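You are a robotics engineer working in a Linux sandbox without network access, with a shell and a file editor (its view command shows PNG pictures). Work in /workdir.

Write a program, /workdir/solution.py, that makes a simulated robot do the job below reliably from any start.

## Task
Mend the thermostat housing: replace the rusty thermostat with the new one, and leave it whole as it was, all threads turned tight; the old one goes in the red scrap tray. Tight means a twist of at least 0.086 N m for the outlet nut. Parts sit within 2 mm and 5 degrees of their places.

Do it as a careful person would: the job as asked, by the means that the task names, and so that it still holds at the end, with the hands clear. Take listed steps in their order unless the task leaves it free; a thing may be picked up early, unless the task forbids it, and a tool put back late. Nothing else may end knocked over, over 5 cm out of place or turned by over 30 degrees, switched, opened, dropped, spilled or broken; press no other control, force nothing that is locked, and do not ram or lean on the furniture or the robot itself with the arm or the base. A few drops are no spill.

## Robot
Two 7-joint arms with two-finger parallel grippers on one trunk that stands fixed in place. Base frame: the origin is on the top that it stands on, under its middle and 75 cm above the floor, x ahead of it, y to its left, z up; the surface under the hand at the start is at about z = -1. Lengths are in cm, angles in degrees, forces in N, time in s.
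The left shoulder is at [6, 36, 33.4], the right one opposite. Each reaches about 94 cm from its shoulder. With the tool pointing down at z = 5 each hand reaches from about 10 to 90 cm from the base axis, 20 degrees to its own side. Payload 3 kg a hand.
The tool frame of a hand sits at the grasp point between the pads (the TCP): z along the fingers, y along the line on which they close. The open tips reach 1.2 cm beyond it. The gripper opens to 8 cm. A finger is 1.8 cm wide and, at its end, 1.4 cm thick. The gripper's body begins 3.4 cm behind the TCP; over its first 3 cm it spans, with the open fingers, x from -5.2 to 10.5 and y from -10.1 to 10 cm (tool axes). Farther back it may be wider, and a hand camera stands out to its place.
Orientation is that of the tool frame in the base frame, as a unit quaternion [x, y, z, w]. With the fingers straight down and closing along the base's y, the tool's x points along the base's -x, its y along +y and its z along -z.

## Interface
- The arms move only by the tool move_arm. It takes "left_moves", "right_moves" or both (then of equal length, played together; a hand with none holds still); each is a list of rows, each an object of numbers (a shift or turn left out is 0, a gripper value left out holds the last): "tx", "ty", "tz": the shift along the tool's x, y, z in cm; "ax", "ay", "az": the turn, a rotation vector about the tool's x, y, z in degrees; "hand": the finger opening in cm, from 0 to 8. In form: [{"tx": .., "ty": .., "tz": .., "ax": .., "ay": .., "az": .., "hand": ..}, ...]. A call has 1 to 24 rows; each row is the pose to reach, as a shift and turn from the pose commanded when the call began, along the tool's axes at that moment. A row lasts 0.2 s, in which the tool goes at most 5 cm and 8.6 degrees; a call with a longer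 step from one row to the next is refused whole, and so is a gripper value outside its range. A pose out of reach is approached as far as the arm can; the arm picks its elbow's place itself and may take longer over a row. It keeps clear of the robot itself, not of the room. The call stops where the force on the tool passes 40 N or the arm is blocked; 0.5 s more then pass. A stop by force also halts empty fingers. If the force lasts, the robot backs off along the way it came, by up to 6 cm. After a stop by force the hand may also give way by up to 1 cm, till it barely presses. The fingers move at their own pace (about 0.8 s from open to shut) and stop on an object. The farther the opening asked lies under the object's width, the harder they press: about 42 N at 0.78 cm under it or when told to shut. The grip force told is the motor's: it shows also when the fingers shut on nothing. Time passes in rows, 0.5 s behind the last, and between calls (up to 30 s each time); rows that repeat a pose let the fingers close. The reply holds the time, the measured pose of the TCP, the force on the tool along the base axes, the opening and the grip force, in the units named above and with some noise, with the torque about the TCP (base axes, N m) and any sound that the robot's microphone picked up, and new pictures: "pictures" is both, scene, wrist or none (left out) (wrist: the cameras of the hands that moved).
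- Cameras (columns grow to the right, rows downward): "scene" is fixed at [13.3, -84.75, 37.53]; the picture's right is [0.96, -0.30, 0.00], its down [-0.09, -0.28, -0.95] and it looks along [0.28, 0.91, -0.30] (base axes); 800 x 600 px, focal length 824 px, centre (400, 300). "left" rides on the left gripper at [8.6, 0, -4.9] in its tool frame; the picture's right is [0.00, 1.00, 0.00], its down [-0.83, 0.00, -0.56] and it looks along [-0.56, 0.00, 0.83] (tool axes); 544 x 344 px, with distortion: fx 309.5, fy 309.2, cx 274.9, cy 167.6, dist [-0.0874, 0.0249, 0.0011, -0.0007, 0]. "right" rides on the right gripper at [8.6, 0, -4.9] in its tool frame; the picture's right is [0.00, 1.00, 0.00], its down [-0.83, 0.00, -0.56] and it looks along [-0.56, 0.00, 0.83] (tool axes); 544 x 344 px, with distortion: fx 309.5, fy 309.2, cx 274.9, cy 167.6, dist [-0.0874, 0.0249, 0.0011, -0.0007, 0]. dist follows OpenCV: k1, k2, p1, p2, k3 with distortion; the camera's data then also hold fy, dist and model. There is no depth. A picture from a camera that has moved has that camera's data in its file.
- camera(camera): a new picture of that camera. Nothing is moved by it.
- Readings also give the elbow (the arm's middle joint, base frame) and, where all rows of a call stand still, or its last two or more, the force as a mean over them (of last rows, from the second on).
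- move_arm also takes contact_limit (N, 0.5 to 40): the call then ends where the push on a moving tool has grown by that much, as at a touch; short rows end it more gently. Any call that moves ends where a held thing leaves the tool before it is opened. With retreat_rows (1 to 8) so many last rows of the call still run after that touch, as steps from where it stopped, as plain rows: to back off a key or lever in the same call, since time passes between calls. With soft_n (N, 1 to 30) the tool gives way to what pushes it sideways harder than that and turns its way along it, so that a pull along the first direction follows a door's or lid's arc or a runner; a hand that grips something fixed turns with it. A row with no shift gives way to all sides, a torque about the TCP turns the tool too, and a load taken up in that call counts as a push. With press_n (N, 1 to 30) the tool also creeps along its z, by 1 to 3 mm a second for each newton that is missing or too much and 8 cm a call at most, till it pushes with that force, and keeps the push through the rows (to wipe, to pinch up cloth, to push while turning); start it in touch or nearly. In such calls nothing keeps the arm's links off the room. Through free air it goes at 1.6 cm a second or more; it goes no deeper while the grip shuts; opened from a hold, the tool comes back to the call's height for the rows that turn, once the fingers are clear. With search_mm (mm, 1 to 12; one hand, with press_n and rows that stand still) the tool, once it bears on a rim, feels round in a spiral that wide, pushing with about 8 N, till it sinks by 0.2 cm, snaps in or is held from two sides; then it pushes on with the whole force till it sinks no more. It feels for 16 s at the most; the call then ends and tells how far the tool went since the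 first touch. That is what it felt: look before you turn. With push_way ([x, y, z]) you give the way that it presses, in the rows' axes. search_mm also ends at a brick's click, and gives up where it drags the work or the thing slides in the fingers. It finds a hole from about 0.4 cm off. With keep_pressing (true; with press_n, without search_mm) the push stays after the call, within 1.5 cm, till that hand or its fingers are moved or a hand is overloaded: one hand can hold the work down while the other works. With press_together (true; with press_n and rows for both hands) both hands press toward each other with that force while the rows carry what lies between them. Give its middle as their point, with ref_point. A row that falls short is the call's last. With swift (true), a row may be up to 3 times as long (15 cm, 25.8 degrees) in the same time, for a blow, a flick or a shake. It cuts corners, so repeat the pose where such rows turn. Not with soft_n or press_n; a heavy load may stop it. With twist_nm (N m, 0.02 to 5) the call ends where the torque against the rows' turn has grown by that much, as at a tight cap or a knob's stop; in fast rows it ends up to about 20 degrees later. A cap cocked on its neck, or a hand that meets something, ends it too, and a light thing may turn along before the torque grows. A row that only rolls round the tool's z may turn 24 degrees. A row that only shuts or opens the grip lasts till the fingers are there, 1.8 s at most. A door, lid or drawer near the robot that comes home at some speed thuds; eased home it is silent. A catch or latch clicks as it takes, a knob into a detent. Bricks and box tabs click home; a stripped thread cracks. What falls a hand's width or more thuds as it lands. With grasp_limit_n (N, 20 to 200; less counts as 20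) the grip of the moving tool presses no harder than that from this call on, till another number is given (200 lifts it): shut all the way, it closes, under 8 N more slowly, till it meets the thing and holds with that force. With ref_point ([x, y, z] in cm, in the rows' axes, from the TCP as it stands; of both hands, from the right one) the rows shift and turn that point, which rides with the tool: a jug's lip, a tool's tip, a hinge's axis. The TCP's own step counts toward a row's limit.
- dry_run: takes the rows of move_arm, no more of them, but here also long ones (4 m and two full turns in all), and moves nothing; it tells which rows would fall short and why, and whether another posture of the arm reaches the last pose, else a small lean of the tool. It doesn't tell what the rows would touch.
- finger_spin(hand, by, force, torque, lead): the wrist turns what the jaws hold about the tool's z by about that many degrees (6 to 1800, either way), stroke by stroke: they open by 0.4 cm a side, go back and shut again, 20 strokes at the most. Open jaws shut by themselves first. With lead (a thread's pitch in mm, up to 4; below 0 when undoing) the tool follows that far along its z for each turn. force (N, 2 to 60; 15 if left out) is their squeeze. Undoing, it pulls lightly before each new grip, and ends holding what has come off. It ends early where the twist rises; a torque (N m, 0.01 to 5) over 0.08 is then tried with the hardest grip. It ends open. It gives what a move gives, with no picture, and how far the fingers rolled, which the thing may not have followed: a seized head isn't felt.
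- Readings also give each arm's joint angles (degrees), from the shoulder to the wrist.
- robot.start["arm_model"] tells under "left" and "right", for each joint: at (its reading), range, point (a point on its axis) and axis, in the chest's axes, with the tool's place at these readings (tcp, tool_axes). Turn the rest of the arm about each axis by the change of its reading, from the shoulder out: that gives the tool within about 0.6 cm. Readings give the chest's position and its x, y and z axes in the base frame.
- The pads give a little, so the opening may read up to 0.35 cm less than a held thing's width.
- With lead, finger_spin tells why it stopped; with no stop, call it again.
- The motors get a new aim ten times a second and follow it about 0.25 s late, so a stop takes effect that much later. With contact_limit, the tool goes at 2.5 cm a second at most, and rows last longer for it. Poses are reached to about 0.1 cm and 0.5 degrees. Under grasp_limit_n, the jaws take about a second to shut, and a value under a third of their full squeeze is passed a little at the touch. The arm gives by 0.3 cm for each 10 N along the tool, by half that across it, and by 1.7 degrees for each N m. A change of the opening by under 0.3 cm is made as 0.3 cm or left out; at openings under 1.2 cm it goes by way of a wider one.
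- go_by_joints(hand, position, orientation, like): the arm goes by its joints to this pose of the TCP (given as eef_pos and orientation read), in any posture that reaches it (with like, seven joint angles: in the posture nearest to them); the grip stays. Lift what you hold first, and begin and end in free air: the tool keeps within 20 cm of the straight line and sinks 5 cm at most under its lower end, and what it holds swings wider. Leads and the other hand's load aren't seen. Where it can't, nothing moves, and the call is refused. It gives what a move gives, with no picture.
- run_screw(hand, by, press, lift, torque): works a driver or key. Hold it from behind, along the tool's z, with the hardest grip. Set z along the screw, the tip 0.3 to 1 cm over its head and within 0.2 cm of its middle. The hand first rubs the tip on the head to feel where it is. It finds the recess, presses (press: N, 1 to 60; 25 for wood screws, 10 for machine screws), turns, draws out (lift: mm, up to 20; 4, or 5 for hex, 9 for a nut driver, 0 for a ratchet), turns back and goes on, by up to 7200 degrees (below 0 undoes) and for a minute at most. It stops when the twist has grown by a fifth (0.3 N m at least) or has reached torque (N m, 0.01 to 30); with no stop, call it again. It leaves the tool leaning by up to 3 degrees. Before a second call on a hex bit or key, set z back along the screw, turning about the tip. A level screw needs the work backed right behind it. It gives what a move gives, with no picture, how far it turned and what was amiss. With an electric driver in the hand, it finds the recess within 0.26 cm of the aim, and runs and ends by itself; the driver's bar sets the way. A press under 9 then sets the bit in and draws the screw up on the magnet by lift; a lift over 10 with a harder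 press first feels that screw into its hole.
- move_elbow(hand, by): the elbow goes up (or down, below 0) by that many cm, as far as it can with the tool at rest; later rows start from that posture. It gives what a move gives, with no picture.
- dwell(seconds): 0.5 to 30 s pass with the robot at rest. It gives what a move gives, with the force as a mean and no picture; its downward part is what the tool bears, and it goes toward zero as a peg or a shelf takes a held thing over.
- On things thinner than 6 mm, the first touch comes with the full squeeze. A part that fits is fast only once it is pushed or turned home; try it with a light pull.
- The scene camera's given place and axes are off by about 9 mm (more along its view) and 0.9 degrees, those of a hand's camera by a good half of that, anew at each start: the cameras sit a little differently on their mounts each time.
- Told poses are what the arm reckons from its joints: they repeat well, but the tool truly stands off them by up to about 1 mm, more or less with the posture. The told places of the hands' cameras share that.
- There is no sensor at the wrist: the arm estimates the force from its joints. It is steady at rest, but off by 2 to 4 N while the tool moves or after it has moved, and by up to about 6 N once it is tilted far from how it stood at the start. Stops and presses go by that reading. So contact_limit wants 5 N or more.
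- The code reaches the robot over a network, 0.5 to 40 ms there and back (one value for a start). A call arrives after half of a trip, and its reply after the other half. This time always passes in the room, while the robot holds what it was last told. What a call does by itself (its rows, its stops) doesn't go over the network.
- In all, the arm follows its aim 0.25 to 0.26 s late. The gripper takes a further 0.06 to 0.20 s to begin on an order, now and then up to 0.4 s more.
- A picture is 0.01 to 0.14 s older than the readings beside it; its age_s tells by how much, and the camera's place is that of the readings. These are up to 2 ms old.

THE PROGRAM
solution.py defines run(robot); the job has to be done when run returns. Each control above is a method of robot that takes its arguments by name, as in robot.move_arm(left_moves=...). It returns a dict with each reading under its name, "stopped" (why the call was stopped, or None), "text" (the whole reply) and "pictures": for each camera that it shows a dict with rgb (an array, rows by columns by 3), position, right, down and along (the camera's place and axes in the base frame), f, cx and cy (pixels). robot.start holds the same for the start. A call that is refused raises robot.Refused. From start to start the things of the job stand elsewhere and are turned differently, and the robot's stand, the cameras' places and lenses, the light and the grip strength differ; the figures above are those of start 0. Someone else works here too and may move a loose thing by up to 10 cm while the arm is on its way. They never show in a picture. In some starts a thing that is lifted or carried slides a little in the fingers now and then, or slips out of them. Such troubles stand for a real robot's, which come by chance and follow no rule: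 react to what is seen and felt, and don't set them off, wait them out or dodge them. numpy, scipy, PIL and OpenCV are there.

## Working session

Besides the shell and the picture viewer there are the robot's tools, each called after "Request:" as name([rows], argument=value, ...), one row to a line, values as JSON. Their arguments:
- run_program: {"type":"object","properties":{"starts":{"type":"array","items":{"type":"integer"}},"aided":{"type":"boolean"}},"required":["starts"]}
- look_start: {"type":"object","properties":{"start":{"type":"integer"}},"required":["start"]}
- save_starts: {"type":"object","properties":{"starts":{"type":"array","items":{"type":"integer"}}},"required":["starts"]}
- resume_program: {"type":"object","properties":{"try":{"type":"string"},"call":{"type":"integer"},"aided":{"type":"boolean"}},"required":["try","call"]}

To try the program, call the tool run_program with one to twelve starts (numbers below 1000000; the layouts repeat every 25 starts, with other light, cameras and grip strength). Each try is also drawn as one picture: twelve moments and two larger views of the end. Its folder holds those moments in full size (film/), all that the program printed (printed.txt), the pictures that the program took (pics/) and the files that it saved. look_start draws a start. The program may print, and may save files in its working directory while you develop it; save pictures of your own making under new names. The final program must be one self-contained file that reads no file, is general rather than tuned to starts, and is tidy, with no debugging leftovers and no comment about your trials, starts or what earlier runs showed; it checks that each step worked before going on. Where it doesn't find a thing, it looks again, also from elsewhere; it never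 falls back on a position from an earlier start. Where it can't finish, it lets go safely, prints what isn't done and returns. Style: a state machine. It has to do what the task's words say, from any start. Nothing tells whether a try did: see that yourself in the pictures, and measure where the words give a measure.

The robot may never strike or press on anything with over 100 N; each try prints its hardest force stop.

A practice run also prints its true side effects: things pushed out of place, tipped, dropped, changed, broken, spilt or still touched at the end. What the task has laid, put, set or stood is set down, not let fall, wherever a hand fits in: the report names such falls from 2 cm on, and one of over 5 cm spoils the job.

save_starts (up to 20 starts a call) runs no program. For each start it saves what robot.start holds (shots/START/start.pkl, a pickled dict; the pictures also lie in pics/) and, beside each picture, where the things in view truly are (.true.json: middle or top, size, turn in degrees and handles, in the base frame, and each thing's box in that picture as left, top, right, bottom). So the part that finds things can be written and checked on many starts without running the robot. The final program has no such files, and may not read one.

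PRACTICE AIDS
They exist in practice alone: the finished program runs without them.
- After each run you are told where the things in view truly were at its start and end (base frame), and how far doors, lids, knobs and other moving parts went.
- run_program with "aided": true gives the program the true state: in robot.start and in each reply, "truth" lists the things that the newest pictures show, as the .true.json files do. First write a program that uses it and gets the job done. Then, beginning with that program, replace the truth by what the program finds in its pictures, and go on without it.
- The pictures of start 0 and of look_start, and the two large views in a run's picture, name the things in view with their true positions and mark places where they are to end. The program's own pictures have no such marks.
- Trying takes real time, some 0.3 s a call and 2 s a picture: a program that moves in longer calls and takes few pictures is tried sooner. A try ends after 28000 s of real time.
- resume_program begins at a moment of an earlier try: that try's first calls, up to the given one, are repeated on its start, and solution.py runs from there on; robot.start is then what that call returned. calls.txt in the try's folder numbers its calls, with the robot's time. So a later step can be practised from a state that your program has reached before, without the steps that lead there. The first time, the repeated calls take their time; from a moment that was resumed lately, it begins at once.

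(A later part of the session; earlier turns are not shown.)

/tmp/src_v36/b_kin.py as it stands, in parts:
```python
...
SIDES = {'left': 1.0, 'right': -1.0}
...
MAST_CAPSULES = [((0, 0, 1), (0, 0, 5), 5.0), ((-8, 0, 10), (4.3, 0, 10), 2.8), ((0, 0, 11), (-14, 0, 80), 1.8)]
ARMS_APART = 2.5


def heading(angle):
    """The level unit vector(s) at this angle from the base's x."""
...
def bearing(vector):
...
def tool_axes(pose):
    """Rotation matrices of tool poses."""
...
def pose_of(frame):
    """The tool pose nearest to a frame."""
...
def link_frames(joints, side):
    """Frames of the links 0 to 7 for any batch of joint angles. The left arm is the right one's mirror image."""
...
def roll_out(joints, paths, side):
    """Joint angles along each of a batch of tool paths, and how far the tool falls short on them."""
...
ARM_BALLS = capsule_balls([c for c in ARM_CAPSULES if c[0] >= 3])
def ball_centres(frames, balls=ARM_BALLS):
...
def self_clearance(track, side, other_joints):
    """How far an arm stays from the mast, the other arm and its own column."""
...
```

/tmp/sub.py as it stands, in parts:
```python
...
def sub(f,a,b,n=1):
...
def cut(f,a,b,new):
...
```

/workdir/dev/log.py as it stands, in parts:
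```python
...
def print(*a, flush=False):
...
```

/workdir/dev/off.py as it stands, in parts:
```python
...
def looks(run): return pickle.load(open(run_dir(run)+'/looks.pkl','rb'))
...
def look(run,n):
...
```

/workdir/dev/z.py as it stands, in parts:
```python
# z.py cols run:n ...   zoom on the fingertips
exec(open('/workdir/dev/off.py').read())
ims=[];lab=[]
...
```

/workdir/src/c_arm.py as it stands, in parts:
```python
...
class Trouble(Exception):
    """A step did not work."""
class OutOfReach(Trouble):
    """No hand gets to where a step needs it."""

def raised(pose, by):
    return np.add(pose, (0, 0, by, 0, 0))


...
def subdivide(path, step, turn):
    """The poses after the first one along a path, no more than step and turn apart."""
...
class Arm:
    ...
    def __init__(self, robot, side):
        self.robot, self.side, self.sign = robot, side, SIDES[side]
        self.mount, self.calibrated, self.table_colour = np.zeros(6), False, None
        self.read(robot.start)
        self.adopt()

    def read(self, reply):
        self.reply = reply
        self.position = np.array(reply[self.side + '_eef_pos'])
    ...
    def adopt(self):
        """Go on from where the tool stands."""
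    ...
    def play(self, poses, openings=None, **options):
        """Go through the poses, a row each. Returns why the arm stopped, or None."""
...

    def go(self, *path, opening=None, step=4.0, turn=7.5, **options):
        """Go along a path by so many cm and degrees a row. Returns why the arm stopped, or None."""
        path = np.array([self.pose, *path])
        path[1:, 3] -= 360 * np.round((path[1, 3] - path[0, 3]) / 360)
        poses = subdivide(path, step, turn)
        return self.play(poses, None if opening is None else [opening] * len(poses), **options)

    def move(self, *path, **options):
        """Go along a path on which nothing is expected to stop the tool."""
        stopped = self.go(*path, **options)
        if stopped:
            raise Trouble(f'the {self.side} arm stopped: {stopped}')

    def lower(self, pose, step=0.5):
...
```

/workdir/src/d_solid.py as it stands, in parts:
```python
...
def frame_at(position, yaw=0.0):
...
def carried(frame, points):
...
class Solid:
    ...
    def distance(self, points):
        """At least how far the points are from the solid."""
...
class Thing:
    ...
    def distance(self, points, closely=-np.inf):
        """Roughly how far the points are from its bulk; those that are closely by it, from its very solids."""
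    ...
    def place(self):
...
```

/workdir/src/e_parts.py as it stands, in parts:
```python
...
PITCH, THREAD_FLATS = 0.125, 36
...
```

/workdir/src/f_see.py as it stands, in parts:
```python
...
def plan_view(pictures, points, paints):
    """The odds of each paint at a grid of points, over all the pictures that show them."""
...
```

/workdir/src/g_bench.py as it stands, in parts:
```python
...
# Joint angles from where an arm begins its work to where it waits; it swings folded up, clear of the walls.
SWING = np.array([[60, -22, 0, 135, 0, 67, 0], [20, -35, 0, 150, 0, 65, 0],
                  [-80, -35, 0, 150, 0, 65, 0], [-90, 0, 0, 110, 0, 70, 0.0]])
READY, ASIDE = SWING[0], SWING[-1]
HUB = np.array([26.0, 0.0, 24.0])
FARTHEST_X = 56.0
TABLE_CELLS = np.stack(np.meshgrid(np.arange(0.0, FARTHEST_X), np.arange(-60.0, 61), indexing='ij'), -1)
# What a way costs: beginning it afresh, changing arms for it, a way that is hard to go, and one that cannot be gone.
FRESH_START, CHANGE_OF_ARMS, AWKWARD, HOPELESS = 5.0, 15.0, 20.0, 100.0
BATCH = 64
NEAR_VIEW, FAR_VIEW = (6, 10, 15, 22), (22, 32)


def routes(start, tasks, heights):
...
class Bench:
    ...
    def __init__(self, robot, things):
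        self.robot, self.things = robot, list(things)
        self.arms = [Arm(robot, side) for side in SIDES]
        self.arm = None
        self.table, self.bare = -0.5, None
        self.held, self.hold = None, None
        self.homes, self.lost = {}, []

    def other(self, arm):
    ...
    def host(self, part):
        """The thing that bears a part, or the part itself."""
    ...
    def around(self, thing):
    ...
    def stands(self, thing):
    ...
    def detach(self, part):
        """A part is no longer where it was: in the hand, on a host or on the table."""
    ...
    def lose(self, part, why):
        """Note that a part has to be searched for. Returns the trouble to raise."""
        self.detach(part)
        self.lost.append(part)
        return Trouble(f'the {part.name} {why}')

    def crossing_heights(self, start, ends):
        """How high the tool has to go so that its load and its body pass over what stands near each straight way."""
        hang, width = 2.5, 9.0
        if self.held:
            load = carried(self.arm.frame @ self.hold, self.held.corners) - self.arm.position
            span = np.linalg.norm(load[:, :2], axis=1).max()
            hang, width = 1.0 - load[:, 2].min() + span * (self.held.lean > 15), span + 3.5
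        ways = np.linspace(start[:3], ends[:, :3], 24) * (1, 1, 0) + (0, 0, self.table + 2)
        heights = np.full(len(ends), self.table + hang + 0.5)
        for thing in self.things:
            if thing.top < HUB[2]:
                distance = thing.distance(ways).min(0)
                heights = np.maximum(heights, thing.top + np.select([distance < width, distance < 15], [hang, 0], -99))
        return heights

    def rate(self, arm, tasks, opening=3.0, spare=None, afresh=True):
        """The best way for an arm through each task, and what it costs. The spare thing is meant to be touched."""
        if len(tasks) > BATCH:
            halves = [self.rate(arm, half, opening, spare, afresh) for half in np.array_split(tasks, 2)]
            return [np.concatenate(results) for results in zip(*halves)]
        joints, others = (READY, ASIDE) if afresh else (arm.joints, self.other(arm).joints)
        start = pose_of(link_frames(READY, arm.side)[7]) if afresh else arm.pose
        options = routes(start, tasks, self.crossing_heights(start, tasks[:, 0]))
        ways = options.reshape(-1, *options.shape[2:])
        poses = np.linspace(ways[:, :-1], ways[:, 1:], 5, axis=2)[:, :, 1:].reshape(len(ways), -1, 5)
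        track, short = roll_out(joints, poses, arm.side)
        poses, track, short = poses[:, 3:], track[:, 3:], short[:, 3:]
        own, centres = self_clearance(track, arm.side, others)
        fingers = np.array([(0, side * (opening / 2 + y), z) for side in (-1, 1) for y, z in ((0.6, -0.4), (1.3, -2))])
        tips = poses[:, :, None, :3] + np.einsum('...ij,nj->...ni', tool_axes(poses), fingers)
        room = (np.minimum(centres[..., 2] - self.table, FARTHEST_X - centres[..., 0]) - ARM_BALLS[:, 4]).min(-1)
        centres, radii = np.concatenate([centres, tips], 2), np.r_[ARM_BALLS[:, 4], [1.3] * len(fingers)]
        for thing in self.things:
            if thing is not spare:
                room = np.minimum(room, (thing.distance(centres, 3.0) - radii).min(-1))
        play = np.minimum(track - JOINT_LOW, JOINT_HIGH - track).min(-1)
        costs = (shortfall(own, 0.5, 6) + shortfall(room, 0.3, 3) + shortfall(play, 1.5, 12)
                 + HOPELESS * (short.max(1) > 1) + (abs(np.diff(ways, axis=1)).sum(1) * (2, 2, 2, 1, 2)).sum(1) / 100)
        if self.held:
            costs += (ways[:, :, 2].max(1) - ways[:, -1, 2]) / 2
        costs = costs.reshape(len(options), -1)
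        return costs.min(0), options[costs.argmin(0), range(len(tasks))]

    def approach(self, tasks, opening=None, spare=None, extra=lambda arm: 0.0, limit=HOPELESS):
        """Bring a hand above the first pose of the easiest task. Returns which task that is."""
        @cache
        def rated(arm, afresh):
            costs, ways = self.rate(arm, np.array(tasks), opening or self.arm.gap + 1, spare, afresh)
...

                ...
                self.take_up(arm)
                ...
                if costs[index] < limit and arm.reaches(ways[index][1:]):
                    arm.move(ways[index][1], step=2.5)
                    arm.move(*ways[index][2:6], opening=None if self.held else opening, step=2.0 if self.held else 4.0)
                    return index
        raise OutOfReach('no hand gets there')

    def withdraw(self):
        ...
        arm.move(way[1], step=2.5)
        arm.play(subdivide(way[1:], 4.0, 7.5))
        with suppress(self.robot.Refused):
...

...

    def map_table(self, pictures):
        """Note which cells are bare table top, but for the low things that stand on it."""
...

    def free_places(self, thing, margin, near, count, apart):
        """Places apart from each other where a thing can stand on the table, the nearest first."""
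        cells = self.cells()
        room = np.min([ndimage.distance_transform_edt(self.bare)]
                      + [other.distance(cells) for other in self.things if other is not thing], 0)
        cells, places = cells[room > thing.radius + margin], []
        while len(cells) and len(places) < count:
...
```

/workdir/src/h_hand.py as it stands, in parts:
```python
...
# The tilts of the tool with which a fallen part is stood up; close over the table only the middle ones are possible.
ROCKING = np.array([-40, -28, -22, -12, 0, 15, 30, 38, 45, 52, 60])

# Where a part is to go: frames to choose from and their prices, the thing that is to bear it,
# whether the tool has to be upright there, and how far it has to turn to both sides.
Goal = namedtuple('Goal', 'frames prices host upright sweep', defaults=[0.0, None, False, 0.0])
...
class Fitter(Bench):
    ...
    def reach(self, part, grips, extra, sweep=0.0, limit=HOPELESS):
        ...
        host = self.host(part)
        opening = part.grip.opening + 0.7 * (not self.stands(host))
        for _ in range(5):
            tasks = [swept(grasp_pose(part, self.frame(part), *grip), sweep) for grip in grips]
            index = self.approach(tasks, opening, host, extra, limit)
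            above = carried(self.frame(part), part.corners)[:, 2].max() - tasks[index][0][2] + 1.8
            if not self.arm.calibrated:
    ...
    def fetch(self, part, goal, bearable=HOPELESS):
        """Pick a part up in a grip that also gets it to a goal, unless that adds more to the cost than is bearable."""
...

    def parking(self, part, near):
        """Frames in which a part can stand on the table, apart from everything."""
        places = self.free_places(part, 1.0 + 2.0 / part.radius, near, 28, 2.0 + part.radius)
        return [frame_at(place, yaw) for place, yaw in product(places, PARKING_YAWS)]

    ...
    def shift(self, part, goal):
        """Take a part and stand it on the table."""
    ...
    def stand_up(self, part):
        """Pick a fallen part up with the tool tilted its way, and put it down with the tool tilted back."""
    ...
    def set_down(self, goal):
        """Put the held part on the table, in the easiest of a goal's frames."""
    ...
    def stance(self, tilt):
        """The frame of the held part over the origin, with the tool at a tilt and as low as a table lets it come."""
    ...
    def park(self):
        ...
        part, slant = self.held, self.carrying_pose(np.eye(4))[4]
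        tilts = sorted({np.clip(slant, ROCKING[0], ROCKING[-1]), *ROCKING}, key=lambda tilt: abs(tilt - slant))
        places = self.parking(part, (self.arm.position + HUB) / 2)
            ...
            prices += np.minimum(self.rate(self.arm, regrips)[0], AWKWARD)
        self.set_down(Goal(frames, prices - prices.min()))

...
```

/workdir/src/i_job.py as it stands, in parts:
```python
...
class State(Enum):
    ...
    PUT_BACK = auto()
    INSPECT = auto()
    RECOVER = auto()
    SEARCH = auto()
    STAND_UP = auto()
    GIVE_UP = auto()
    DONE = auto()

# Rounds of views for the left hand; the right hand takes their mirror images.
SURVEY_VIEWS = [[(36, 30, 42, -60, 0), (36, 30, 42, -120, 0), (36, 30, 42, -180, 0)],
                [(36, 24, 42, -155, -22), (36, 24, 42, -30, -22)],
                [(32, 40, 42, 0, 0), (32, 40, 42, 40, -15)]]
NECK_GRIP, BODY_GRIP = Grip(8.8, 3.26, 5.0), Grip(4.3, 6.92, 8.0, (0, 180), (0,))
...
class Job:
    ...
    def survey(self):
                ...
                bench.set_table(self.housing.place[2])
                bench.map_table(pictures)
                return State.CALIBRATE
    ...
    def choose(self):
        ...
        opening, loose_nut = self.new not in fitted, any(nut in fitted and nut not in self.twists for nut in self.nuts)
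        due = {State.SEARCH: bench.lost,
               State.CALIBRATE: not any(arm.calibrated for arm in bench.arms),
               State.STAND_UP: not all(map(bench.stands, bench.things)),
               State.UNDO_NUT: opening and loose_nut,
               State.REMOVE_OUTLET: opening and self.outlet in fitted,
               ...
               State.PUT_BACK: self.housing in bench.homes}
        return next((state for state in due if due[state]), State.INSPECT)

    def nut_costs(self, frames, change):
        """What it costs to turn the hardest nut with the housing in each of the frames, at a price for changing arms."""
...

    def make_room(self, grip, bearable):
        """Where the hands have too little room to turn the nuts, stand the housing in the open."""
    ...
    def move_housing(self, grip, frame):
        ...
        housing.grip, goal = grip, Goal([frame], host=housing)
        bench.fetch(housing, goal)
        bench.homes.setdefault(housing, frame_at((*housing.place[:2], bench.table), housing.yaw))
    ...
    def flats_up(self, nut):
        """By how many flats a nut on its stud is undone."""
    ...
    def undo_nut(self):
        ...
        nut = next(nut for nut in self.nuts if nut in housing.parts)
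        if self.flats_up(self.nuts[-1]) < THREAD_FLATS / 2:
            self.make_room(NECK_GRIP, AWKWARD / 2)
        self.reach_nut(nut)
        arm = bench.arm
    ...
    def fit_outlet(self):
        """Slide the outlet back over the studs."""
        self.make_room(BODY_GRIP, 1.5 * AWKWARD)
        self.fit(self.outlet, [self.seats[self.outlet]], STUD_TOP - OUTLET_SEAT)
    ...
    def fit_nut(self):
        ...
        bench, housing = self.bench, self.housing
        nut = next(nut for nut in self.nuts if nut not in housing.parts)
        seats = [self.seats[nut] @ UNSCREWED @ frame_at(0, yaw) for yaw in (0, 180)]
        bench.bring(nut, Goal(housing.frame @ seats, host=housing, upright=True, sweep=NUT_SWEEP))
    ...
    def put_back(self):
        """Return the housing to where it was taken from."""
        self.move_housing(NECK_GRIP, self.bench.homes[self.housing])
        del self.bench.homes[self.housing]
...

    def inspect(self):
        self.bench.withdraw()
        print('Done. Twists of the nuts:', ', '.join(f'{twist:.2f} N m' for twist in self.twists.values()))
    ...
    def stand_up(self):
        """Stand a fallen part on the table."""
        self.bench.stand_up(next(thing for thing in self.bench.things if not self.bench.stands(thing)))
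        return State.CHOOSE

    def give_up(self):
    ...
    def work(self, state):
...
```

```bash
cd /workdir && export OMP_NUM_THREADS=1 OPENBLAS_NUM_THREADS=1 && cat > /tmp/u6.py <<'E'
exec(open('/workdir/dev/off.py').read())
seen=json.load(open('/tmp/lay.json'))
G=np.stack(np.meshgrid(np.arange(-40.0,80),np.arange(-70.0,71),-0.5,indexing='ij'),-1)[:,:,0]
def sup(track,side,W):
    C=ball_centres(link_frames(track,side)); return (-(C[...,:2]@W[:,:2].T+W[:,2]).max(-1)-ARM_BALLS[:,4]).min(-1)
for k,run in sorted(seen.items(),key=lambda kv:int(kv[0])):
    L=looks(run); P=[look(run,l['n'])[0] for l in L[:6]]
    lf=[f for n,f,_ in L[-1]['things'] if n=='leaflet'][0]
    yaw=bearing(lf[:,0]) if lf is not None else 0
    bare=ndimage.binary_opening(np.any([plan_view([p],G,['table'])[0]>0.5 for p in P],0))
    E=ConvexHull(G[bare][:,:2]).equations; W=E[E[:,:2]@heading(yaw)>0.85]
    main=W[np.argmax(W[:,:2]@carried(lf,np.array([15,0,0]))[:2]+W[:,2])]
    out=[]
    for side,i in (('left',0),('right',3)):
        q=L[i]['joints'][i//3]; s=SIDES[side]; row=[]
        pose=np.multiply(SURVEY_VIEWS[0][0],(1,s,1,s,1))
        for views in SURVEY_VIEWS:
            path=subdivide([pose]+[np.multiply(v,(1,s,1,s,1)) for v in views],4,7.5); pose=path[-1]
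            tr,_=roll_out(q,np.array([path]),side); q=tr[0,-1]; row.append(sup(tr[0],side,W).min())
        sw=np.concatenate([np.linspace(a,b,12) for a,b in zip(SWING[:-1],SWING[1:])]); row.append(sup(sw,side,W).min())
        out.append(row)
    print(run,round(yaw),len(W),'wall',round(bearing(main)),round(-main[2],1),np.min(out,0).round(1))
E
python /tmp/u6.py 2>&1
```

```text
038_start300 22 4 wall 12 61.8 [ 9.7  8.  12.1 -6.3]
038_start301 16 6 wall 10 62.0 [10.6  8.8 17.3  1.5]
038_start302 10 4 wall 3 62.5 [14.1 11.9 19.9  9.7]
038_start303 6 2 wall -6 64.9 [15.3 13.3 22.3 13.5]
037_start204 24 5 wall 13 62.2 [ 9.6  8.   8.5 -9.8]
038_start205 -17 4 wall -15 61.1 [  7.9   6.4   6.3 -14.1]
038_start306 3 5 wall 9 56.7 [ 5.9  4.  12.6  3.5]
038_start308 5 5 wall 2 64.3 [16.4 14.2 23.6 15.1]
038_start209 -1 5 wall -10 65.0 [13.8 12.  20.5 10.7]
038_start210 6 3 wall 0 64.0 [15.9 13.7 23.1 14.6]
038_start211 0 5 wall -3 63.0 [14.4 12.3 21.5 12.1]
034_start237 -15 6 wall -8 62.1 [11.2  9.3 12.1 -6.3]
034_start213 0 4 wall 1 62.3 [14.9 12.7 22.2 13.7]
033_start139 -1 2 wall -3 64.5 [16.1 13.9 23.2 14.7]
038_start215 -5 4 wall -12 62.5 [ 8.7  7.9 13.   2.8]
034_start216 0 2 wall -3 63.1 [15.1 12.9 22.4 13.9]
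034_start217 -16 7 wall -13 62.0 [ 8.9  7.4 12.4 -4.2]
028_start18 11 5 wall 10 59.3 [ 7.8  6.   8.6 -7.8]
038_start319 -11 5 wall -12 62.3 [10.2  8.5 14.4  4.2]
033_start145 3 3 wall 0 63.0 [15.8 13.6 23.1 14.2]
034_start222 9 4 wall 13 60.2 [ 7.6  6.  13.9  4.5]
028_start23 174 4 wall 179 35.3 [16.5 10.4 10.5 21.2]
```

```bash
cd /workdir && export OMP_NUM_THREADS=1 OPENBLAS_NUM_THREADS=1 && cat > /tmp/u7.py <<'E'
exec(open('/workdir/dev/off.py').read())
for a,b in ((-35,150),(-42,155),(-45,158),(-48,158)):
    S=np.array([READY,[20,a,0,b,0,180-b-a,0],[-80,a,0,b,0,180-b-a,0],ASIDE],float)
    sw=np.concatenate([np.linspace(p,q,20) for p,q in zip(S[:-1],S[1:])])
    own,C=self_clearance(sw,'left',ASIDE); own2,_=self_clearance(sw,'left',READY)
    print(a,b,pose_of(link_frames(S[1],'left')[7]),[((C[...,:2]@heading(t))+ARM_BALLS[:,4]).max().round(1) for t in (0,9,15,180,165)],own.min().round(1),own2[20:].min().round(1),(C[...,2]-ARM_BALLS[:,4]).min().round(1))
print(pose_of(link_frames(READY,'left')[7]))
E
python /tmp/u7.py 2>&1
```

```text
-35 150 [ 39.57  23.78  34.57 -20.     0.  ] [np.float64(47.7), np.float64(53.2), np.float64(56.8), np.float64(12.9), np.float64(28.4)] 18.1 6.0 37.9
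-42 155 [ 36.41  24.93  34.29 -20.    -0.  ] [np.float64(44.4), np.float64(49.9), np.float64(53.5), np.float64(15.5), np.float64(28.4)] 15.6 5.9 37.6
-45 158 [ 35.    25.45  33.47 -20.    -0.  ] [np.float64(42.9), np.float64(48.4), np.float64(52.0), np.float64(16.9), np.float64(28.4)] 14.6 5.9 36.8
-48 158 [ 33.95  25.83  34.59 -20.    -0.  ] [np.float64(41.7), np.float64(47.3), np.float64(50.8), np.float64(18.3), np.float64(28.4)] 13.3 6.0 37.9
[ 27.59  -1.4   37.68 -60.    -0.  ]
```

```bash
cd /workdir && rm -rf /tmp/src_v38 && cp -r src /tmp/src_v38 && cat /tmp/sub.py && cat > /tmp/p.py <<'E'
exec(open('/tmp/sub.py').read())
g,h,i,c='g_bench','h_hand','i_job','c_arm'
E
echo
```

```text
import os; os.chdir('/workdir')
def sub(f,a,b,n=1):
    s=open(f).read(); assert s.count(a)>=1,(f,a); open(f,'w').write(s.replace(a,b) if n==0 else s.replace(a,b,n))
def cut(f,a,b,new):
    s=open(f).read(); i=s.index(a); j=s.index(b,i+1) if b else len(s); open(f,'w').write(s[:i]+new+s[j:])
```

```bash
cd /workdir && cat > /tmp/p.py <<'E'
exec(open('/tmp/sub.py').read())
g,h,i,c='src/g_bench.py','src/h_hand.py','src/i_job.py','src/c_arm.py'
sub(g,"[20, -35, 0, 150, 0, 65, 0]","[20, -45, 0, 158, 0, 67, 0]")
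sub(g,"[-80, -35, 0, 150, 0, 65, 0]","[-80, -45, 0, 158, 0, 67, 0]")
sub(g,"""FARTHEST_X = 56.0
TABLE_CELLS = np.stack(np.meshgrid(np.arange(0.0, FARTHEST_X), np.arange(-60.0, 61), indexing='ij'), -1)
""","""TABLE_CELLS = np.stack(np.meshgrid(np.arange(-40.0, 80), np.arange(-65.0, 66), indexing='ij'), -1)
WALL_MARGIN, ELBOW_ROOM = 1.5, 8.0
""")
sub(g,"""        self.table, self.bare = -0.5, None
        self.held, self.hold = None, None
        self.homes, self.lost = {}, []
""","""        self.table, self.bare, self.wall = -0.5, None, None
        self.held, self.hold = None, None
        self.homes, self.lost, self.hemmed_in, self.barred = {}, [], set(), []
""")
cut(g,"        fingers = np.array([(0, side * (opening","        for thing in self.things:\n            if thing is not spare","""        fingers = np.array([(0, side * (opening / 2 + y), z) for side in (-1, 1) for y, z in FINGER_BALLS])
        tips = poses[:, :, None, :3] + np.einsum('...ij,nj->...ni', tool_axes(poses), fingers)
        from_wall = -(centres[..., :2] @ self.wall[:2] + self.wall[2]) - WALL_MARGIN
        room = (np.minimum(centres[..., 2] - self.table, from_wall) - ARM_BALLS[:, 4]).min(-1)
        centres, radii = np.concatenate([centres, tips], 2), np.r_[ARM_BALLS[:, 4], [FINGER_RADIUS] * len(fingers)]
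""")
sub('src/b_kin.py',"ARMS_APART = 2.5\n","""# Balls that fill a finger, as (distance from its pad, place along the tool).
FINGER_BALLS, FINGER_RADIUS = ((0.6, 0.0), (1.3, -1.3), (1.3, -2.6)), 1.0
ARMS_APART = 2.5
""")
sub(g,"""        costs = costs.reshape(len(options), -1)
""","""        for place in self.barred:
            costs += HOPELESS * (np.linalg.norm(ways[:, ABOVE, :3] - place, axis=1) < 4)
        costs = costs.reshape(len(options), -1)
""")
sub(g,"""                    arm.move(ways[index][1], step=2.5)
                    arm.move(*ways[index][2:6], opening=None if self.held else opening, step=2.0 if self.held else 4.0)
                    return index
        raise OutOfReach('no hand gets there')
""","""                    self.travel(ways[index], None if self.held else opening)
                    return index
        raise OutOfReach('no hand gets there')

    def travel(self, way, opening):
        \"\"\"Go up and across. After a bump all ways are gone more slowly, and none to the same place.\"\"\"
        step = (2.0 if self.held else 3.0) / (1 + len(self.barred))
        try:
            self.arm.move(way[1], step=step)
            self.arm.move(*way[2:ABOVE + 1], opening=opening, step=step)
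        except Bump:
            self.barred.append(way[ABOVE, :3])
            raise
""")
sub(g,"BATCH = 64\n","BATCH = 64\n# Which pose of a way stands above the task's first one.\nABOVE = 5\n")
sub(g,"arm.play(subdivide(way[1:], 4.0, 7.5))","arm.play(subdivide(way[1:], 3.0, 7.5))")
sub(c,'''def raised(''','''class Bump(Trouble):
    """An arm has met something."""


def raised(''')
sub(c,"""        stopped = self.go(*path, **options)
        if stopped:
            raise Trouble(f'the {self.side} arm stopped: {stopped}')
""","""        self.complain(self.go(*path, **options))

    def complain(self, stopped):
        if stopped:
            raise (Bump if 'force' in stopped else Trouble)(f'the {self.side} arm stopped: {stopped}')
""")
sub(c,"""        self.adopt()
        if stopped:
            raise Trouble(f'the {self.side} arm stopped: {stopped}')
""","""        self.adopt()
        self.complain(stopped)
""")
sub(c,"step=4.0, turn=7.5","step=3.0, turn=7.5")
cut(g,"    def map_table(","    def free_places",'''    def map_table(self, pictures, board):
        """Note which cells are table top with nothing tall on it, and the wall along its edge behind a board."""
        cells = self.cells()
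        bare = [plan_view([picture], cells, ['table'])[0] > 0.5 for picture in pictures]
        covered = [thing.distance(cells) < 1.5 for thing in self.things if thing is not board]
        self.bare = ndimage.binary_opening(ndimage.binary_closing(np.any(bare + covered, 0)))
        edges = ConvexHull(TABLE_CELLS[self.bare]).equations
        edges = edges[edges[:, :2] @ heading(board.yaw) > 0.85]
        self.wall = edges[np.argmax(edges @ (*carried(board.frame, board.corners)[:, :2].mean(0), 1))]

''')
sub(g,"""        room = np.min([ndimage.distance_transform_edt(self.bare)]
                      + [other.distance(cells) for other in self.things if other is not thing], 0)
""","""        room = ndimage.distance_transform_edt(self.bare & (cells[..., 0] > 0))
        for other in self.around(thing):
            room = np.minimum(room, other.distance(cells) - ELBOW_ROOM * (other in self.hemmed_in))
""")
sub(g,"""        self.detach(part)
        self.lost.append(part)
""","""        self.detach(part)
        self.lost.append(part)
        self.hemmed_in.discard(part)
""")
# hand
sub(h,"""            index = self.approach(tasks, opening, host, extra, limit)
""","""            self.hemmed_in.add(host)
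            index = self.approach(tasks, opening, host, extra, limit)
            self.hemmed_in.remove(host)
""")
sub(h,"opening = part.grip.opening + 0.7 * (not self.stands(host))","opening = part.grip.opening + 0.7 * (host.lean > 15)")
sub(h,'''    def parking(self, part, near):
        """Frames in which a part can stand on the table, apart from everything."""
        places = self.free_places(part, 1.0 + 2.0 / part.radius, near, 28, 2.0 + part.radius)
''','''    def parking(self, part, near, apart=2.0):
        """Frames in which a part can stand on the table, apart from everything."""
        places = self.free_places(part, 1.0 + 2.0 / part.radius, near, 28, apart + part.radius)
''')
cut(h,"        tilts = sorted({np.clip(slant","        self.set_down(Goal(frames, prices - prices.min()))",'''        tilts = [slant] if abs(slant) < 20 else [np.clip(slant, ROCKING[0], ROCKING[-1]), -22, 15, 45]
        places = self.parking(part, (self.arm.position + HUB) / 2, 2.0 if abs(slant) < 20 else 5.0)
        frames = np.concatenate([places @ self.stance(tilt) for tilt in tilts])
        leans = np.degrees(np.arccos(np.clip(frames[:, 2, 2], -1, 1)))
        prices, lying = leans - np.clip(leans - TIPPING, 0, 100 - TIPPING), leans > TIPPING
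        if lying.all():
            regrips = np.array([[(*frame[:2, 3], self.table + 2, bearing(frame[:, 2]), 40)] for frame in frames])
            prices += self.rate(self.arm, regrips)[0]
        else:
            prices += 2 * AWKWARD * lying
''')
sub(h,"ROCKING = np.array([-40, -28, -22, -12, 0, 15, 30, 38, 45, 52, 60])\n","ROCKING = np.array([-40, -28, -22, -12, 0, 15, 30, 38, 45, 52, 60])\n# A part that is let go at a greater lean than this stays lying.\nTIPPING = 42\n")
# job
sub(i,"    INSPECT = auto()\n","    FINISH = auto()\n")
sub(i,"    STAND_UP = auto()\n","    STAND_UP = auto()\n    MAKE_WAY = auto()\n")
sub(i,"[[(36, 30, 42, -60, 0), (36, 30, 42, -120, 0), (36, 30, 42, -180, 0)],\n                [(36, 24, 42, -155, -22), (36, 24, 42, -30, -22)],","[[(35, 30, 42, -60, 0), (35, 30, 42, -120, 0), (35, 30, 42, -180, 0)],\n                [(33, 24, 42, -155, -22), (33, 24, 42, -30, -22)],")
sub(i,"bench.map_table(pictures)","bench.map_table(pictures, self.leaflet)")
cut(i,"        due = {State.SEARCH","               State.UNDO_NUT",'''        bolted = any(nut in fitted and self.flats_up(nut) < THREAD_FLATS / 2 for nut in self.nuts)
        self.housing.grip = NECK_GRIP if bolted else None if self.outlet in fitted else BODY_GRIP
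        due = {State.SEARCH: bench.lost,
               State.CALIBRATE: not any(arm.calibrated for arm in bench.arms),
               State.MAKE_WAY: bench.hemmed_in and self.housing.grip,
               State.STAND_UP: self.fallen(),
''')
sub(i,"State.INSPECT)\n",'''State.FINISH)

    def fallen(self):
        """The things that do not stand on the table and that a hand may get at."""
        return [thing for thing in self.bench.things if not (self.bench.stands(thing) or thing in self.bench.hemmed_in)]
''')
cut(i,"    def make_room(","        bench.fetch(housing, goal)",'''    def make_room(self, bearable):
        """Where the hands have too little room to turn the nuts, stand the housing in the open."""
        here = self.nut_costs([self.housing.frame], 0)[0]
        if self.housing.grip and here > bearable:
            frame, cost = self.open_place()
            if cost < here - 2:
                self.move_housing(frame)

    def open_place(self):
        """The frame in which the housing is easiest to work on, and what that costs."""
        housing = self.housing
        places = self.bench.free_places(housing, 0.0, (housing.place + HUB) / 2, 24, 3.0)
        moves = list(product(places, (0, -25, 25, -50, 50)))
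        frames = [frame_at(place, housing.yaw + turn) for place, turn in moves]
        effort = [np.linalg.norm(place - housing.place) / 8 + abs(turn) / 40 for place, turn in moves]
        return min(zip(frames, self.nut_costs(frames, 2) + effort), key=lambda option: option[1])

    def move_housing(self, frame):
        bench, housing = self.bench, self.housing
        goal = Goal([frame], host=housing)
''')
sub(i,"""        if self.flats_up(self.nuts[-1]) < THREAD_FLATS / 2:
            self.make_room(NECK_GRIP, AWKWARD / 2)
""","        self.make_room(AWKWARD / 2)\n")
sub(i,"self.make_room(BODY_GRIP, 1.5 * AWKWARD)","self.make_room(1.5 * AWKWARD)")
sub(i,"        nut = next(nut for nut in self.nuts if nut not in housing.parts)\n","        nut = min((nut for nut in self.nuts if nut not in housing.parts), key=lambda nut: nut in bench.hemmed_in)\n")
sub(i,"self.move_housing(NECK_GRIP, self.bench.homes[self.housing])","self.move_housing(self.bench.homes[self.housing])")
sub(i,"    def inspect(self):\n",'    def finish(self):\n        """Take the hand clear of the work."""\n')
sub(i,"""        self.bench.stand_up(next(thing for thing in self.bench.things if not self.bench.stands(thing)))
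        return State.CHOOSE
""",'''        self.bench.stand_up(self.fallen()[0])
        return State.CHOOSE

    def make_way(self):
        """Move the neighbour that hinders most away from a thing that no hand gets at."""
        bench = self.bench
        sought = next(iter(bench.hemmed_in))
        movable = [thing for thing in bench.things if thing.grip and bench.stands(thing) and thing not in bench.hemmed_in]
        neighbour = min(movable, key=lambda thing: thing.distance(sought.place[None]) - thing.top, default=None)
        try:
            if neighbour is self.housing:
                self.move_housing(self.open_place()[0])
            elif neighbour:
                bench.shift(neighbour, Goal(bench.parking(neighbour, (neighbour.place + HUB) / 2)))
        finally:
            bench.hemmed_in.clear()
        return State.CHOOSE
''')
E
python /tmp/p.py && ./build.sh
```

```text
1912 solution.py
```

```bash
cd /workdir && cat > /tmp/p.py <<'E'
exec(open('/tmp/sub.py').read())
g,h,i,c='src/g_bench.py','src/h_hand.py','src/i_job.py','src/c_arm.py'
cut(h,"        if lying.all():","        self.set_down(Goal(frames, prices - prices.min()))",'''        if lying.any():
            regrips = [[(*frame[:2, 3], self.table + 2, bearing(frame[:, 2]), 40)] for frame in frames[lying]]
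            prices[lying] += self.rate(self.arm, np.array(regrips))[0] / 2
''')
sub(h,"TIPPING = 42","TIPPING = 50")
E
python /tmp/p.py && ./build.sh && grep -n "hemmed" src/*.py | wc -l
```

```text
1910 solution.py
11
```

Request:
run_program(starts=[400,401,402,403,404,405,406,408,412,413,421,423])

```text
start 400: the program ran to its end; ended at 1562 s after 987 calls; force stops 0; side effects: none; picture: runs/039_start400/film.png
truly, at the start (base frame, cm): thermostat housing middle [20.7, -6.7, 3.2], turned -86.0 degrees; new thermostat middle [22.6, -26.7, 1.1], turned 70.0 degrees; water outlet middle [22.5, -6.2, 7.2], turned -86.0 degrees; outlet nut middle [26.3, -5.9, 6.8], turned -86.0 degrees; outlet nut middle [18.5, -2.1, 6.8], turned -86.0 degrees; outlet nut middle [19.1, -10.7, 6.8], turned -86.0 degrees; scrap top [17.3, 9.8, -0.6], turned -78.0 degrees; leaflet middle [49.9, -9.6, 12.3], turned -67.0 degrees
truly, at the end (base frame, cm): thermostat housing middle [20.6, -6.8, 3.2], turned -87.0 degrees; water outlet middle [22.5, -6.3, 7.2], turned -86.0 degrees; outlet nut middle [26.2, -6.0, 6.8], turned -31.0 degrees; outlet nut middle [18.5, -2.1, 6.8], turned -90.0 degrees; outlet nut middle [19.0, -10.8, 6.8], turned -34.0 degrees; rusty thermostat middle [17.3, 9.8, 1.5], turned 173.0 degrees; scrap top [17.3, 9.8, -0.6], turned -78.0 degrees; leaflet middle [49.9, -9.6, 12.3], turned -67.0 degrees; red scrap tray middle [17.3, 9.8, 0.5], turned -78.0 degrees
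Done. Twists of the nuts: 0.19 N m, 0.14 N m, 0.15 N m

start 401: the program ran to its end; ended at 1424 s after 866 calls; force stops 0; side effects: none; picture: runs/039_start401/film.png
truly, at the start (base frame, cm): thermostat housing middle [20.0, -12.0, 3.6], turned -72.0 degrees; new thermostat middle [33.2, -25.9, 1.5], turned 172.0 degrees; water outlet middle [21.6, -11.0, 7.6], turned -72.0 degrees; outlet nut middle [25.2, -9.8, 7.2], turned -72.0 degrees; outlet nut middle [16.7, -8.1, 7.2], turned -72.0 degrees; outlet nut middle [19.5, -16.3, 7.2], turned -72.0 degrees; scrap top [15.0, 21.2, -0.2], turned -80.0 degrees; leaflet middle [50.0, -8.7, 12.7], turned -75.0 degrees
truly, at the end (base frame, cm): thermostat housing middle [20.2, -11.9, 3.6], turned -72.0 degrees; new thermostat middle [20.6, -11.3, 3.7], turned -171.0 degrees; water outlet middle [21.8, -10.9, 7.6], turned -71.0 degrees; outlet nut middle [25.4, -9.7, 7.2], turned 166.0 degrees; outlet nut middle [16.9, -7.9, 7.2], turned 44.0 degrees; outlet nut middle [19.7, -16.1, 7.2], turned 106.0 degrees; rusty thermostat middle [15.2, 18.8, 1.9], turned -112.0 degrees; scrap top [15.0, 21.2, -0.2], turned -80.0 degrees; leaflet middle [50.0, -8.7, 12.7], turned -75.0 degrees
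Done. Twists of the nuts: 0.20 N m, 0.13 N m, 0.16 N m

start 402: the program ran to its end; ended at 1585 s after 1015 calls; force stops 0; side effects: none; picture: runs/039_start402/film.png
truly, at the start (base frame, cm): thermostat housing middle [19.2, -11.5, 3.7], turned -105.0 degrees; new thermostat middle [22.9, -30.5, 1.6], turned 130.0 degrees; water outlet middle [21.1, -11.6, 7.7], turned -105.0 degrees; outlet nut middle [24.7, -12.6, 7.3], turned -105.0 degrees; outlet nut middle [18.6, -6.4, 7.3], turned -105.0 degrees; outlet nut middle [16.3, -14.8, 7.3], turned -105.0 degrees; scrap top [19.8, 11.5, -0.1], turned -87.0 degrees; leaflet middle [47.7, -26.1, 12.8], turned -80.0 degrees; red scrap tray middle [19.8, 11.5, 1.0], turned -87.0 degrees
truly, at the end (base frame, cm): thermostat housing middle [19.4, -11.1, 3.7], turned -111.0 degrees; new thermostat middle [20.1, -11.0, 3.8], turned -131.0 degrees; water outlet middle [21.3, -11.4, 7.7], turned -110.0 degrees; outlet nut middle [24.8, -12.7, 7.3], turned 3.0 degrees; outlet nut middle [19.3, -6.0, 7.3], turned 1.0 degrees; outlet nut middle [16.3, -14.1, 7.3], turned 5.0 degrees; rusty thermostat middle [19.9, 9.4, 2.0], turned -156.0 degrees; scrap top [19.8, 11.5, -0.1], turned -87.0 degrees; red scrap tray middle [19.8, 11.5, 1.0], turned -87.0 degrees; leaflet middle [47.7, -26.1, 12.8], turned -80.0 degrees
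Done. Twists of the nuts: 0.16 N m, 0.14 N m, 0.12 N m

start 403: the program ran to its end; ended at 1495 s after 913 calls; force stops 0; side effects: none; picture: runs/039_start403/film.png
truly, at the start (base frame, cm): thermostat housing middle [11.6, 15.7, 3.7], turned -48.0 degrees; new thermostat middle [16.4, -3.9, 1.6], turned -3.0 degrees; water outlet middle [12.7, 17.3, 7.7], turned -48.0 degrees; outlet nut middle [15.5, 19.8, 7.3], turned -48.0 degrees; outlet nut middle [12.8, 11.6, 7.3], turned -48.0 degrees; leaflet middle [51.0, 16.9, 12.8], turned -84.0 degrees; red scrap tray middle [25.7, 36.3, 1.0], turned -96.0 degrees
truly, at the end (base frame, cm): thermostat housing middle [11.7, 15.7, 3.7], turned -48.0 degrees; new thermostat middle [11.8, 16.4, 3.8], turned -84.0 degrees; water outlet middle [12.8, 17.2, 7.7], turned -48.0 degrees; outlet nut middle [15.6, 19.8, 7.3], turned -110.0 degrees; outlet nut middle [7.1, 18.0, 7.3], turned 71.0 degrees; outlet nut middle [12.8, 11.5, 7.3], turned -111.0 degrees; rusty thermostat middle [25.6, 38.2, 2.0], turned -46.0 degrees; scrap top [25.7, 36.3, -0.1], turned -96.0 degrees; leaflet middle [51.0, 16.9, 12.8], turned -84.0 degrees
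Done. Twists of the nuts: 0.17 N m, 0.16 N m, 0.16 N m

start 404: the program ran to its end; ended at 1965 s after 1363 calls; force stops 0; side effects: none; picture: runs/039_start404/film.png
truly, at the start (base frame, cm): thermostat housing middle [21.7, -21.9, 3.9], turned -59.0 degrees; new thermostat middle [27.1, -37.0, 1.8], turned 109.0 degrees; water outlet middle [23.1, -20.6, 7.9], turned -59.0 degrees; outlet nut middle [26.3, -18.6, 7.5], turned -59.0 degrees; outlet nut middle [17.7, -18.8, 7.5], turned -59.0 degrees; outlet nut middle [22.1, -26.2, 7.5], turned -59.0 degrees; scrap top [17.6, 10.2, 0.1], turned -77.0 degrees; leaflet middle [43.4, -2.7, 13.0], turned -66.0 degrees
truly, at the end (base frame, cm): thermostat housing middle [21.7, -21.8, 3.9], turned -59.0 degrees; water outlet middle [23.0, -20.5, 7.9], turned -59.0 degrees; outlet nut middle [26.3, -18.5, 7.5], turned 88.0 degrees; outlet nut middle [17.6, -18.6, 7.5], turned -126.0 degrees; outlet nut middle [22.1, -26.1, 7.5], turned -37.0 degrees; rusty thermostat middle [18.4, 7.6, 2.2], turned -127.0 degrees; scrap top [17.6, 10.2, 0.1], turned -77.0 degrees; leaflet middle [43.4, -2.7, 13.0], turned -66.0 degrees; red scrap tray middle [17.6, 10.2, 1.2], turned -77.0 degrees
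Done. Twists of the nuts: 0.11 N m, 0.12 N m, 0.11 N m

start 405: the program ran to its end; ended at 1770 s after 1153 calls; force stops 0; side effects: none; picture: runs/039_start405/film.png
truly, at the start (base frame, cm): thermostat housing middle [18.1, 12.6, 3.8], turned -154.0 degrees; new thermostat middle [10.3, -10.1, 1.7], turned -71.0 degrees; water outlet middle [19.3, 11.1, 7.9], turned -154.0 degrees; outlet nut middle [20.9, 7.7, 7.4], turned -154.0 degrees; outlet nut middle [13.8, 12.6, 7.4], turned -154.0 degrees; scrap top [29.1, 39.7, 0.1], turned -105.0 degrees; leaflet middle [44.5, -4.1, 12.9], turned -107.0 degrees; red scrap tray middle [29.1, 39.7, 1.2], turned -105.0 degrees
truly, at the end (base frame, cm): thermostat housing middle [18.1, 12.3, 3.8], turned -152.0 degrees; new thermostat middle [18.8, 12.0, 3.9], turned 68.0 degrees; water outlet middle [19.4, 10.8, 7.9], turned -152.0 degrees; outlet nut middle [21.1, 7.5, 7.4], turned -35.0 degrees; outlet nut middle [21.5, 16.1, 7.4], turned 86.0 degrees; outlet nut middle [13.8, 12.1, 7.4], turned -154.0 degrees; rusty thermostat middle [29.0, 39.6, 2.1], turned -115.0 degrees; scrap top [29.1, 39.7, 0.1], turned -105.0 degrees; leaflet middle [44.5, -4.1, 12.9], turned -107.0 degrees
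Done. Twists of the nuts: 0.21 N m, 0.20 N m, 0.15 N m

start 406: the program ran to its end; ended at 1484 s after 895 calls; force stops 0; side effects: none; picture: runs/039_start406/film.png
truly, at the start (base frame, cm): thermostat housing middle [7.6, -14.6, 3.3], turned -22.0 degrees; new thermostat middle [26.5, -10.4, 1.2], turned -109.0 degrees; water outlet middle [7.9, -12.7, 7.4], turned -22.0 degrees; outlet nut middle [2.5, -14.5, 6.9], turned -22.0 degrees; scrap top [11.4, 13.3, -0.4], turned -81.0 degrees; leaflet middle [44.8, -17.0, 12.4], turned -87.0 degrees
truly, at the end (base frame, cm): thermostat housing middle [7.6, -14.6, 3.3], turned -22.0 degrees; water outlet middle [7.9, -12.7, 7.4], turned -22.0 degrees; outlet nut middle [9.3, -9.2, 6.9], turned 96.0 degrees; outlet nut middle [2.5, -14.5, 6.9], turned 94.0 degrees; outlet nut middle [10.5, -17.8, 6.9], turned -145.0 degrees; rusty thermostat middle [11.1, 15.6, 1.6], turned -50.0 degrees; scrap top [11.4, 13.3, -0.4], turned -81.0 degrees; leaflet middle [44.8, -17.0, 12.4], turned -87.0 degrees; red scrap tray middle [11.4, 13.3, 0.7], turned -81.0 degrees
Done. Twists of the nuts: 0.14 N m, 0.23 N m, 0.17 N m

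start 408: the program ran to its end; ended at 1503 s after 933 calls; force stops 0; side effects: none; picture: runs/039_start408/film.png
truly, at the start (base frame, cm): thermostat housing middle [20.3, -2.4, 3.5], turned -116.0 degrees; new thermostat middle [11.7, -22.4, 1.4], turned 146.0 degrees; water outlet middle [22.2, -2.8, 7.6], turned -116.0 degrees; outlet nut middle [25.6, -4.5, 7.1], turned -116.0 degrees; outlet nut middle [20.8, 2.7, 7.1], turned -116.0 degrees; outlet nut middle [17.0, -5.1, 7.1], turned -116.0 degrees; scrap top [19.6, 18.7, -0.2], turned -88.0 degrees; leaflet middle [44.7, 0.2, 12.6], turned -85.0 degrees; red scrap tray middle [19.6, 18.7, 0.9], turned -88.0 degrees
truly, at the end (base frame, cm): thermostat housing middle [20.3, -2.3, 3.5], turned -116.0 degrees; water outlet middle [22.1, -2.7, 7.6], turned -116.0 degrees; outlet nut middle [25.5, -4.4, 7.1], turned -179.0 degrees; outlet nut middle [20.7, 2.8, 7.1], turned -4.0 degrees; outlet nut middle [16.9, -5.0, 7.1], turned 1.0 degrees; rusty thermostat middle [19.6, 18.5, 1.8], turned 122.0 degrees; scrap top [19.6, 18.7, -0.2], turned -88.0 degrees; leaflet middle [44.7, 0.2, 12.6], turned -85.0 degrees; red scrap tray middle [19.6, 18.7, 0.9], turned -88.0 degrees
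Done. Twists of the nuts: 0.14 N m, 0.15 N m, 0.20 N m

start 412: the program ran to its end; ended at 1574 s after 984 calls; force stops 0; side effects: none; picture: runs/039_start412/film.png
truly, at the start (base frame, cm): thermostat housing middle [8.2, 16.5, 3.5], turned -68.0 degrees; new thermostat middle [11.5, -7.4, 1.4], turned 20.0 degrees; water outlet middle [9.8, 17.6, 7.5], turned -68.0 degrees; outlet nut middle [4.7, 20.2, 7.0], turned -68.0 degrees; outlet nut middle [8.0, 12.2, 7.0], turned -68.0 degrees; scrap top [24.6, 41.8, -0.3], turned -98.0 degrees; leaflet middle [49.6, 22.5, 12.6], turned -104.0 degrees; red scrap tray middle [24.6, 41.8, 0.8], turned -98.0 degrees
truly, at the end (base frame, cm): thermostat housing middle [8.2, 16.5, 3.5], turned -68.0 degrees; new thermostat middle [8.7, 17.2, 3.6], turned 162.0 degrees; water outlet middle [9.8, 17.6, 7.5], turned -68.0 degrees; outlet nut middle [13.3, 19.0, 7.1], turned -13.0 degrees; outlet nut middle [4.7, 20.2, 7.1], turned -36.0 degrees; outlet nut middle [8.0, 12.2, 7.1], turned -156.0 degrees; rusty thermostat middle [24.3, 39.7, 1.8], turned 72.0 degrees; scrap top [24.6, 41.8, -0.3], turned -98.0 degrees; leaflet middle [49.6, 22.5, 12.6], turned -104.0 degrees
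Done. Twists of the nuts: 0.16 N m, 0.16 N m, 0.11 N m

start 413: the program ran to its end; ended at 1550 s after 951 calls; force stops 0; side effects: none; picture: runs/039_start413/film.png
truly, at the start (base frame, cm): thermostat housing middle [10.7, -17.3, 3.8], turned -137.0 degrees; new thermostat middle [29.4, -15.9, 1.8], turned -121.0 degrees; water outlet middle [12.3, -18.4, 7.9], turned -137.0 degrees; outlet nut middle [14.9, -21.2, 7.4], turned -137.0 degrees; outlet nut middle [13.0, -12.7, 7.4], turned -137.0 degrees; outlet nut middle [6.6, -18.6, 7.4], turned -137.0 degrees; rusty thermostat middle [11.5, -17.5, 4.0], turned -137.0 degrees; scrap top [19.6, 12.3, 0.1], turned -89.0 degrees; leaflet middle [49.3, -2.8, 13.0], turned -90.0 degrees
truly, at the end (base frame, cm): thermostat housing middle [10.6, -17.2, 3.8], turned -138.0 degrees; new thermostat middle [11.4, -17.4, 4.0], turned 73.0 degrees; water outlet middle [12.3, -18.3, 7.9], turned -138.0 degrees; outlet nut middle [14.8, -21.1, 7.4], turned -139.0 degrees; outlet nut middle [12.9, -12.6, 7.4], turned 162.0 degrees; outlet nut middle [6.5, -18.4, 7.4], turned 160.0 degrees; rusty thermostat middle [19.4, 12.1, 2.2], turned 101.0 degrees; scrap top [19.6, 12.3, 0.1], turned -89.0 degrees; leaflet middle [49.0, -8.2, 13.0], turned -89.0 degrees; red scrap tray middle [19.6, 12.3, 1.2], turned -89.0 degrees
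Done. Twists of the nuts: 0.17 N m, 0.11 N m, 0.30 N m

start 421: the program ran to its end; ended at 1421 s after 867 calls; force stops 0; side effects: none; picture: runs/039_start421/film.png
truly, at the start (base frame, cm): thermostat housing middle [21.6, -8.4, 3.4], turned -112.0 degrees; new thermostat middle [3.1, -16.3, 1.3], turned 147.0 degrees; water outlet middle [23.5, -8.7, 7.5], turned -112.0 degrees; scrap top [19.8, 18.9, -0.3], turned -90.0 degrees; leaflet middle [43.8, 4.1, 12.5], turned -86.0 degrees
truly, at the end (base frame, cm): thermostat housing middle [21.6, -8.5, 3.4], turned -113.0 degrees; new thermostat middle [22.4, -8.4, 3.5], turned -173.0 degrees; water outlet middle [23.5, -8.9, 7.5], turned -114.0 degrees; outlet nut middle [27.0, -10.3, 7.0], turned 5.0 degrees; outlet nut middle [21.8, -3.4, 7.0], turned 4.0 degrees; outlet nut middle [18.4, -11.3, 7.0], turned 3.0 degrees; rusty thermostat middle [19.7, 18.8, 1.7], turned 120.0 degrees; scrap top [19.8, 18.9, -0.3], turned -90.0 degrees; leaflet middle [43.8, 4.1, 12.5], turned -86.0 degrees; red scrap tray middle [19.8, 18.9, 0.8], turned -90.0 degrees
Done. Twists of the nuts: 0.18 N m, 0.12 N m, 0.18 N m

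start 423: the program ran to its end; ended at 2472 s after 1713 calls; force stops 0; side effects: none; picture: runs/039_start423/film.png
truly, at the start (base frame, cm): thermostat housing middle [16.5, 10.7, 3.4], turned 119.0 degrees; new thermostat middle [-1.4, 19.8, 1.3], turned 123.0 degrees; water outlet middle [15.1, 9.4, 7.4], turned 119.0 degrees; outlet nut middle [11.8, 7.5, 7.0], turned 119.0 degrees; outlet nut middle [20.4, 7.4, 7.0], turned 119.0 degrees; outlet nut middle [16.2, 15.0, 7.0], turned 119.0 degrees; rusty thermostat middle [16.1, 10.0, 3.5], turned 119.0 degrees; scrap top [3.3, -13.8, -0.4], turned -173.0 degrees
truly, at the end (base frame, cm): thermostat housing middle [16.4, 10.6, 3.4], turned 119.0 degrees; new thermostat middle [16.0, 10.0, 3.5], turned 127.0 degrees; water outlet middle [14.9, 9.3, 7.4], turned 118.0 degrees; outlet nut middle [11.6, 7.5, 7.0], turned -122.0 degrees; outlet nut middle [20.3, 7.3, 7.0], turned -13.0 degrees; outlet nut middle [16.1, 14.9, 7.0], turned -128.0 degrees; rusty thermostat middle [5.2, -13.4, 1.7], turned -143.0 degrees; scrap top [3.3, -13.8, -0.4], turned -173.0 degrees
Done. Twists of the nuts: 0.12 N m, 0.11 N m, 0.20 N m
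```

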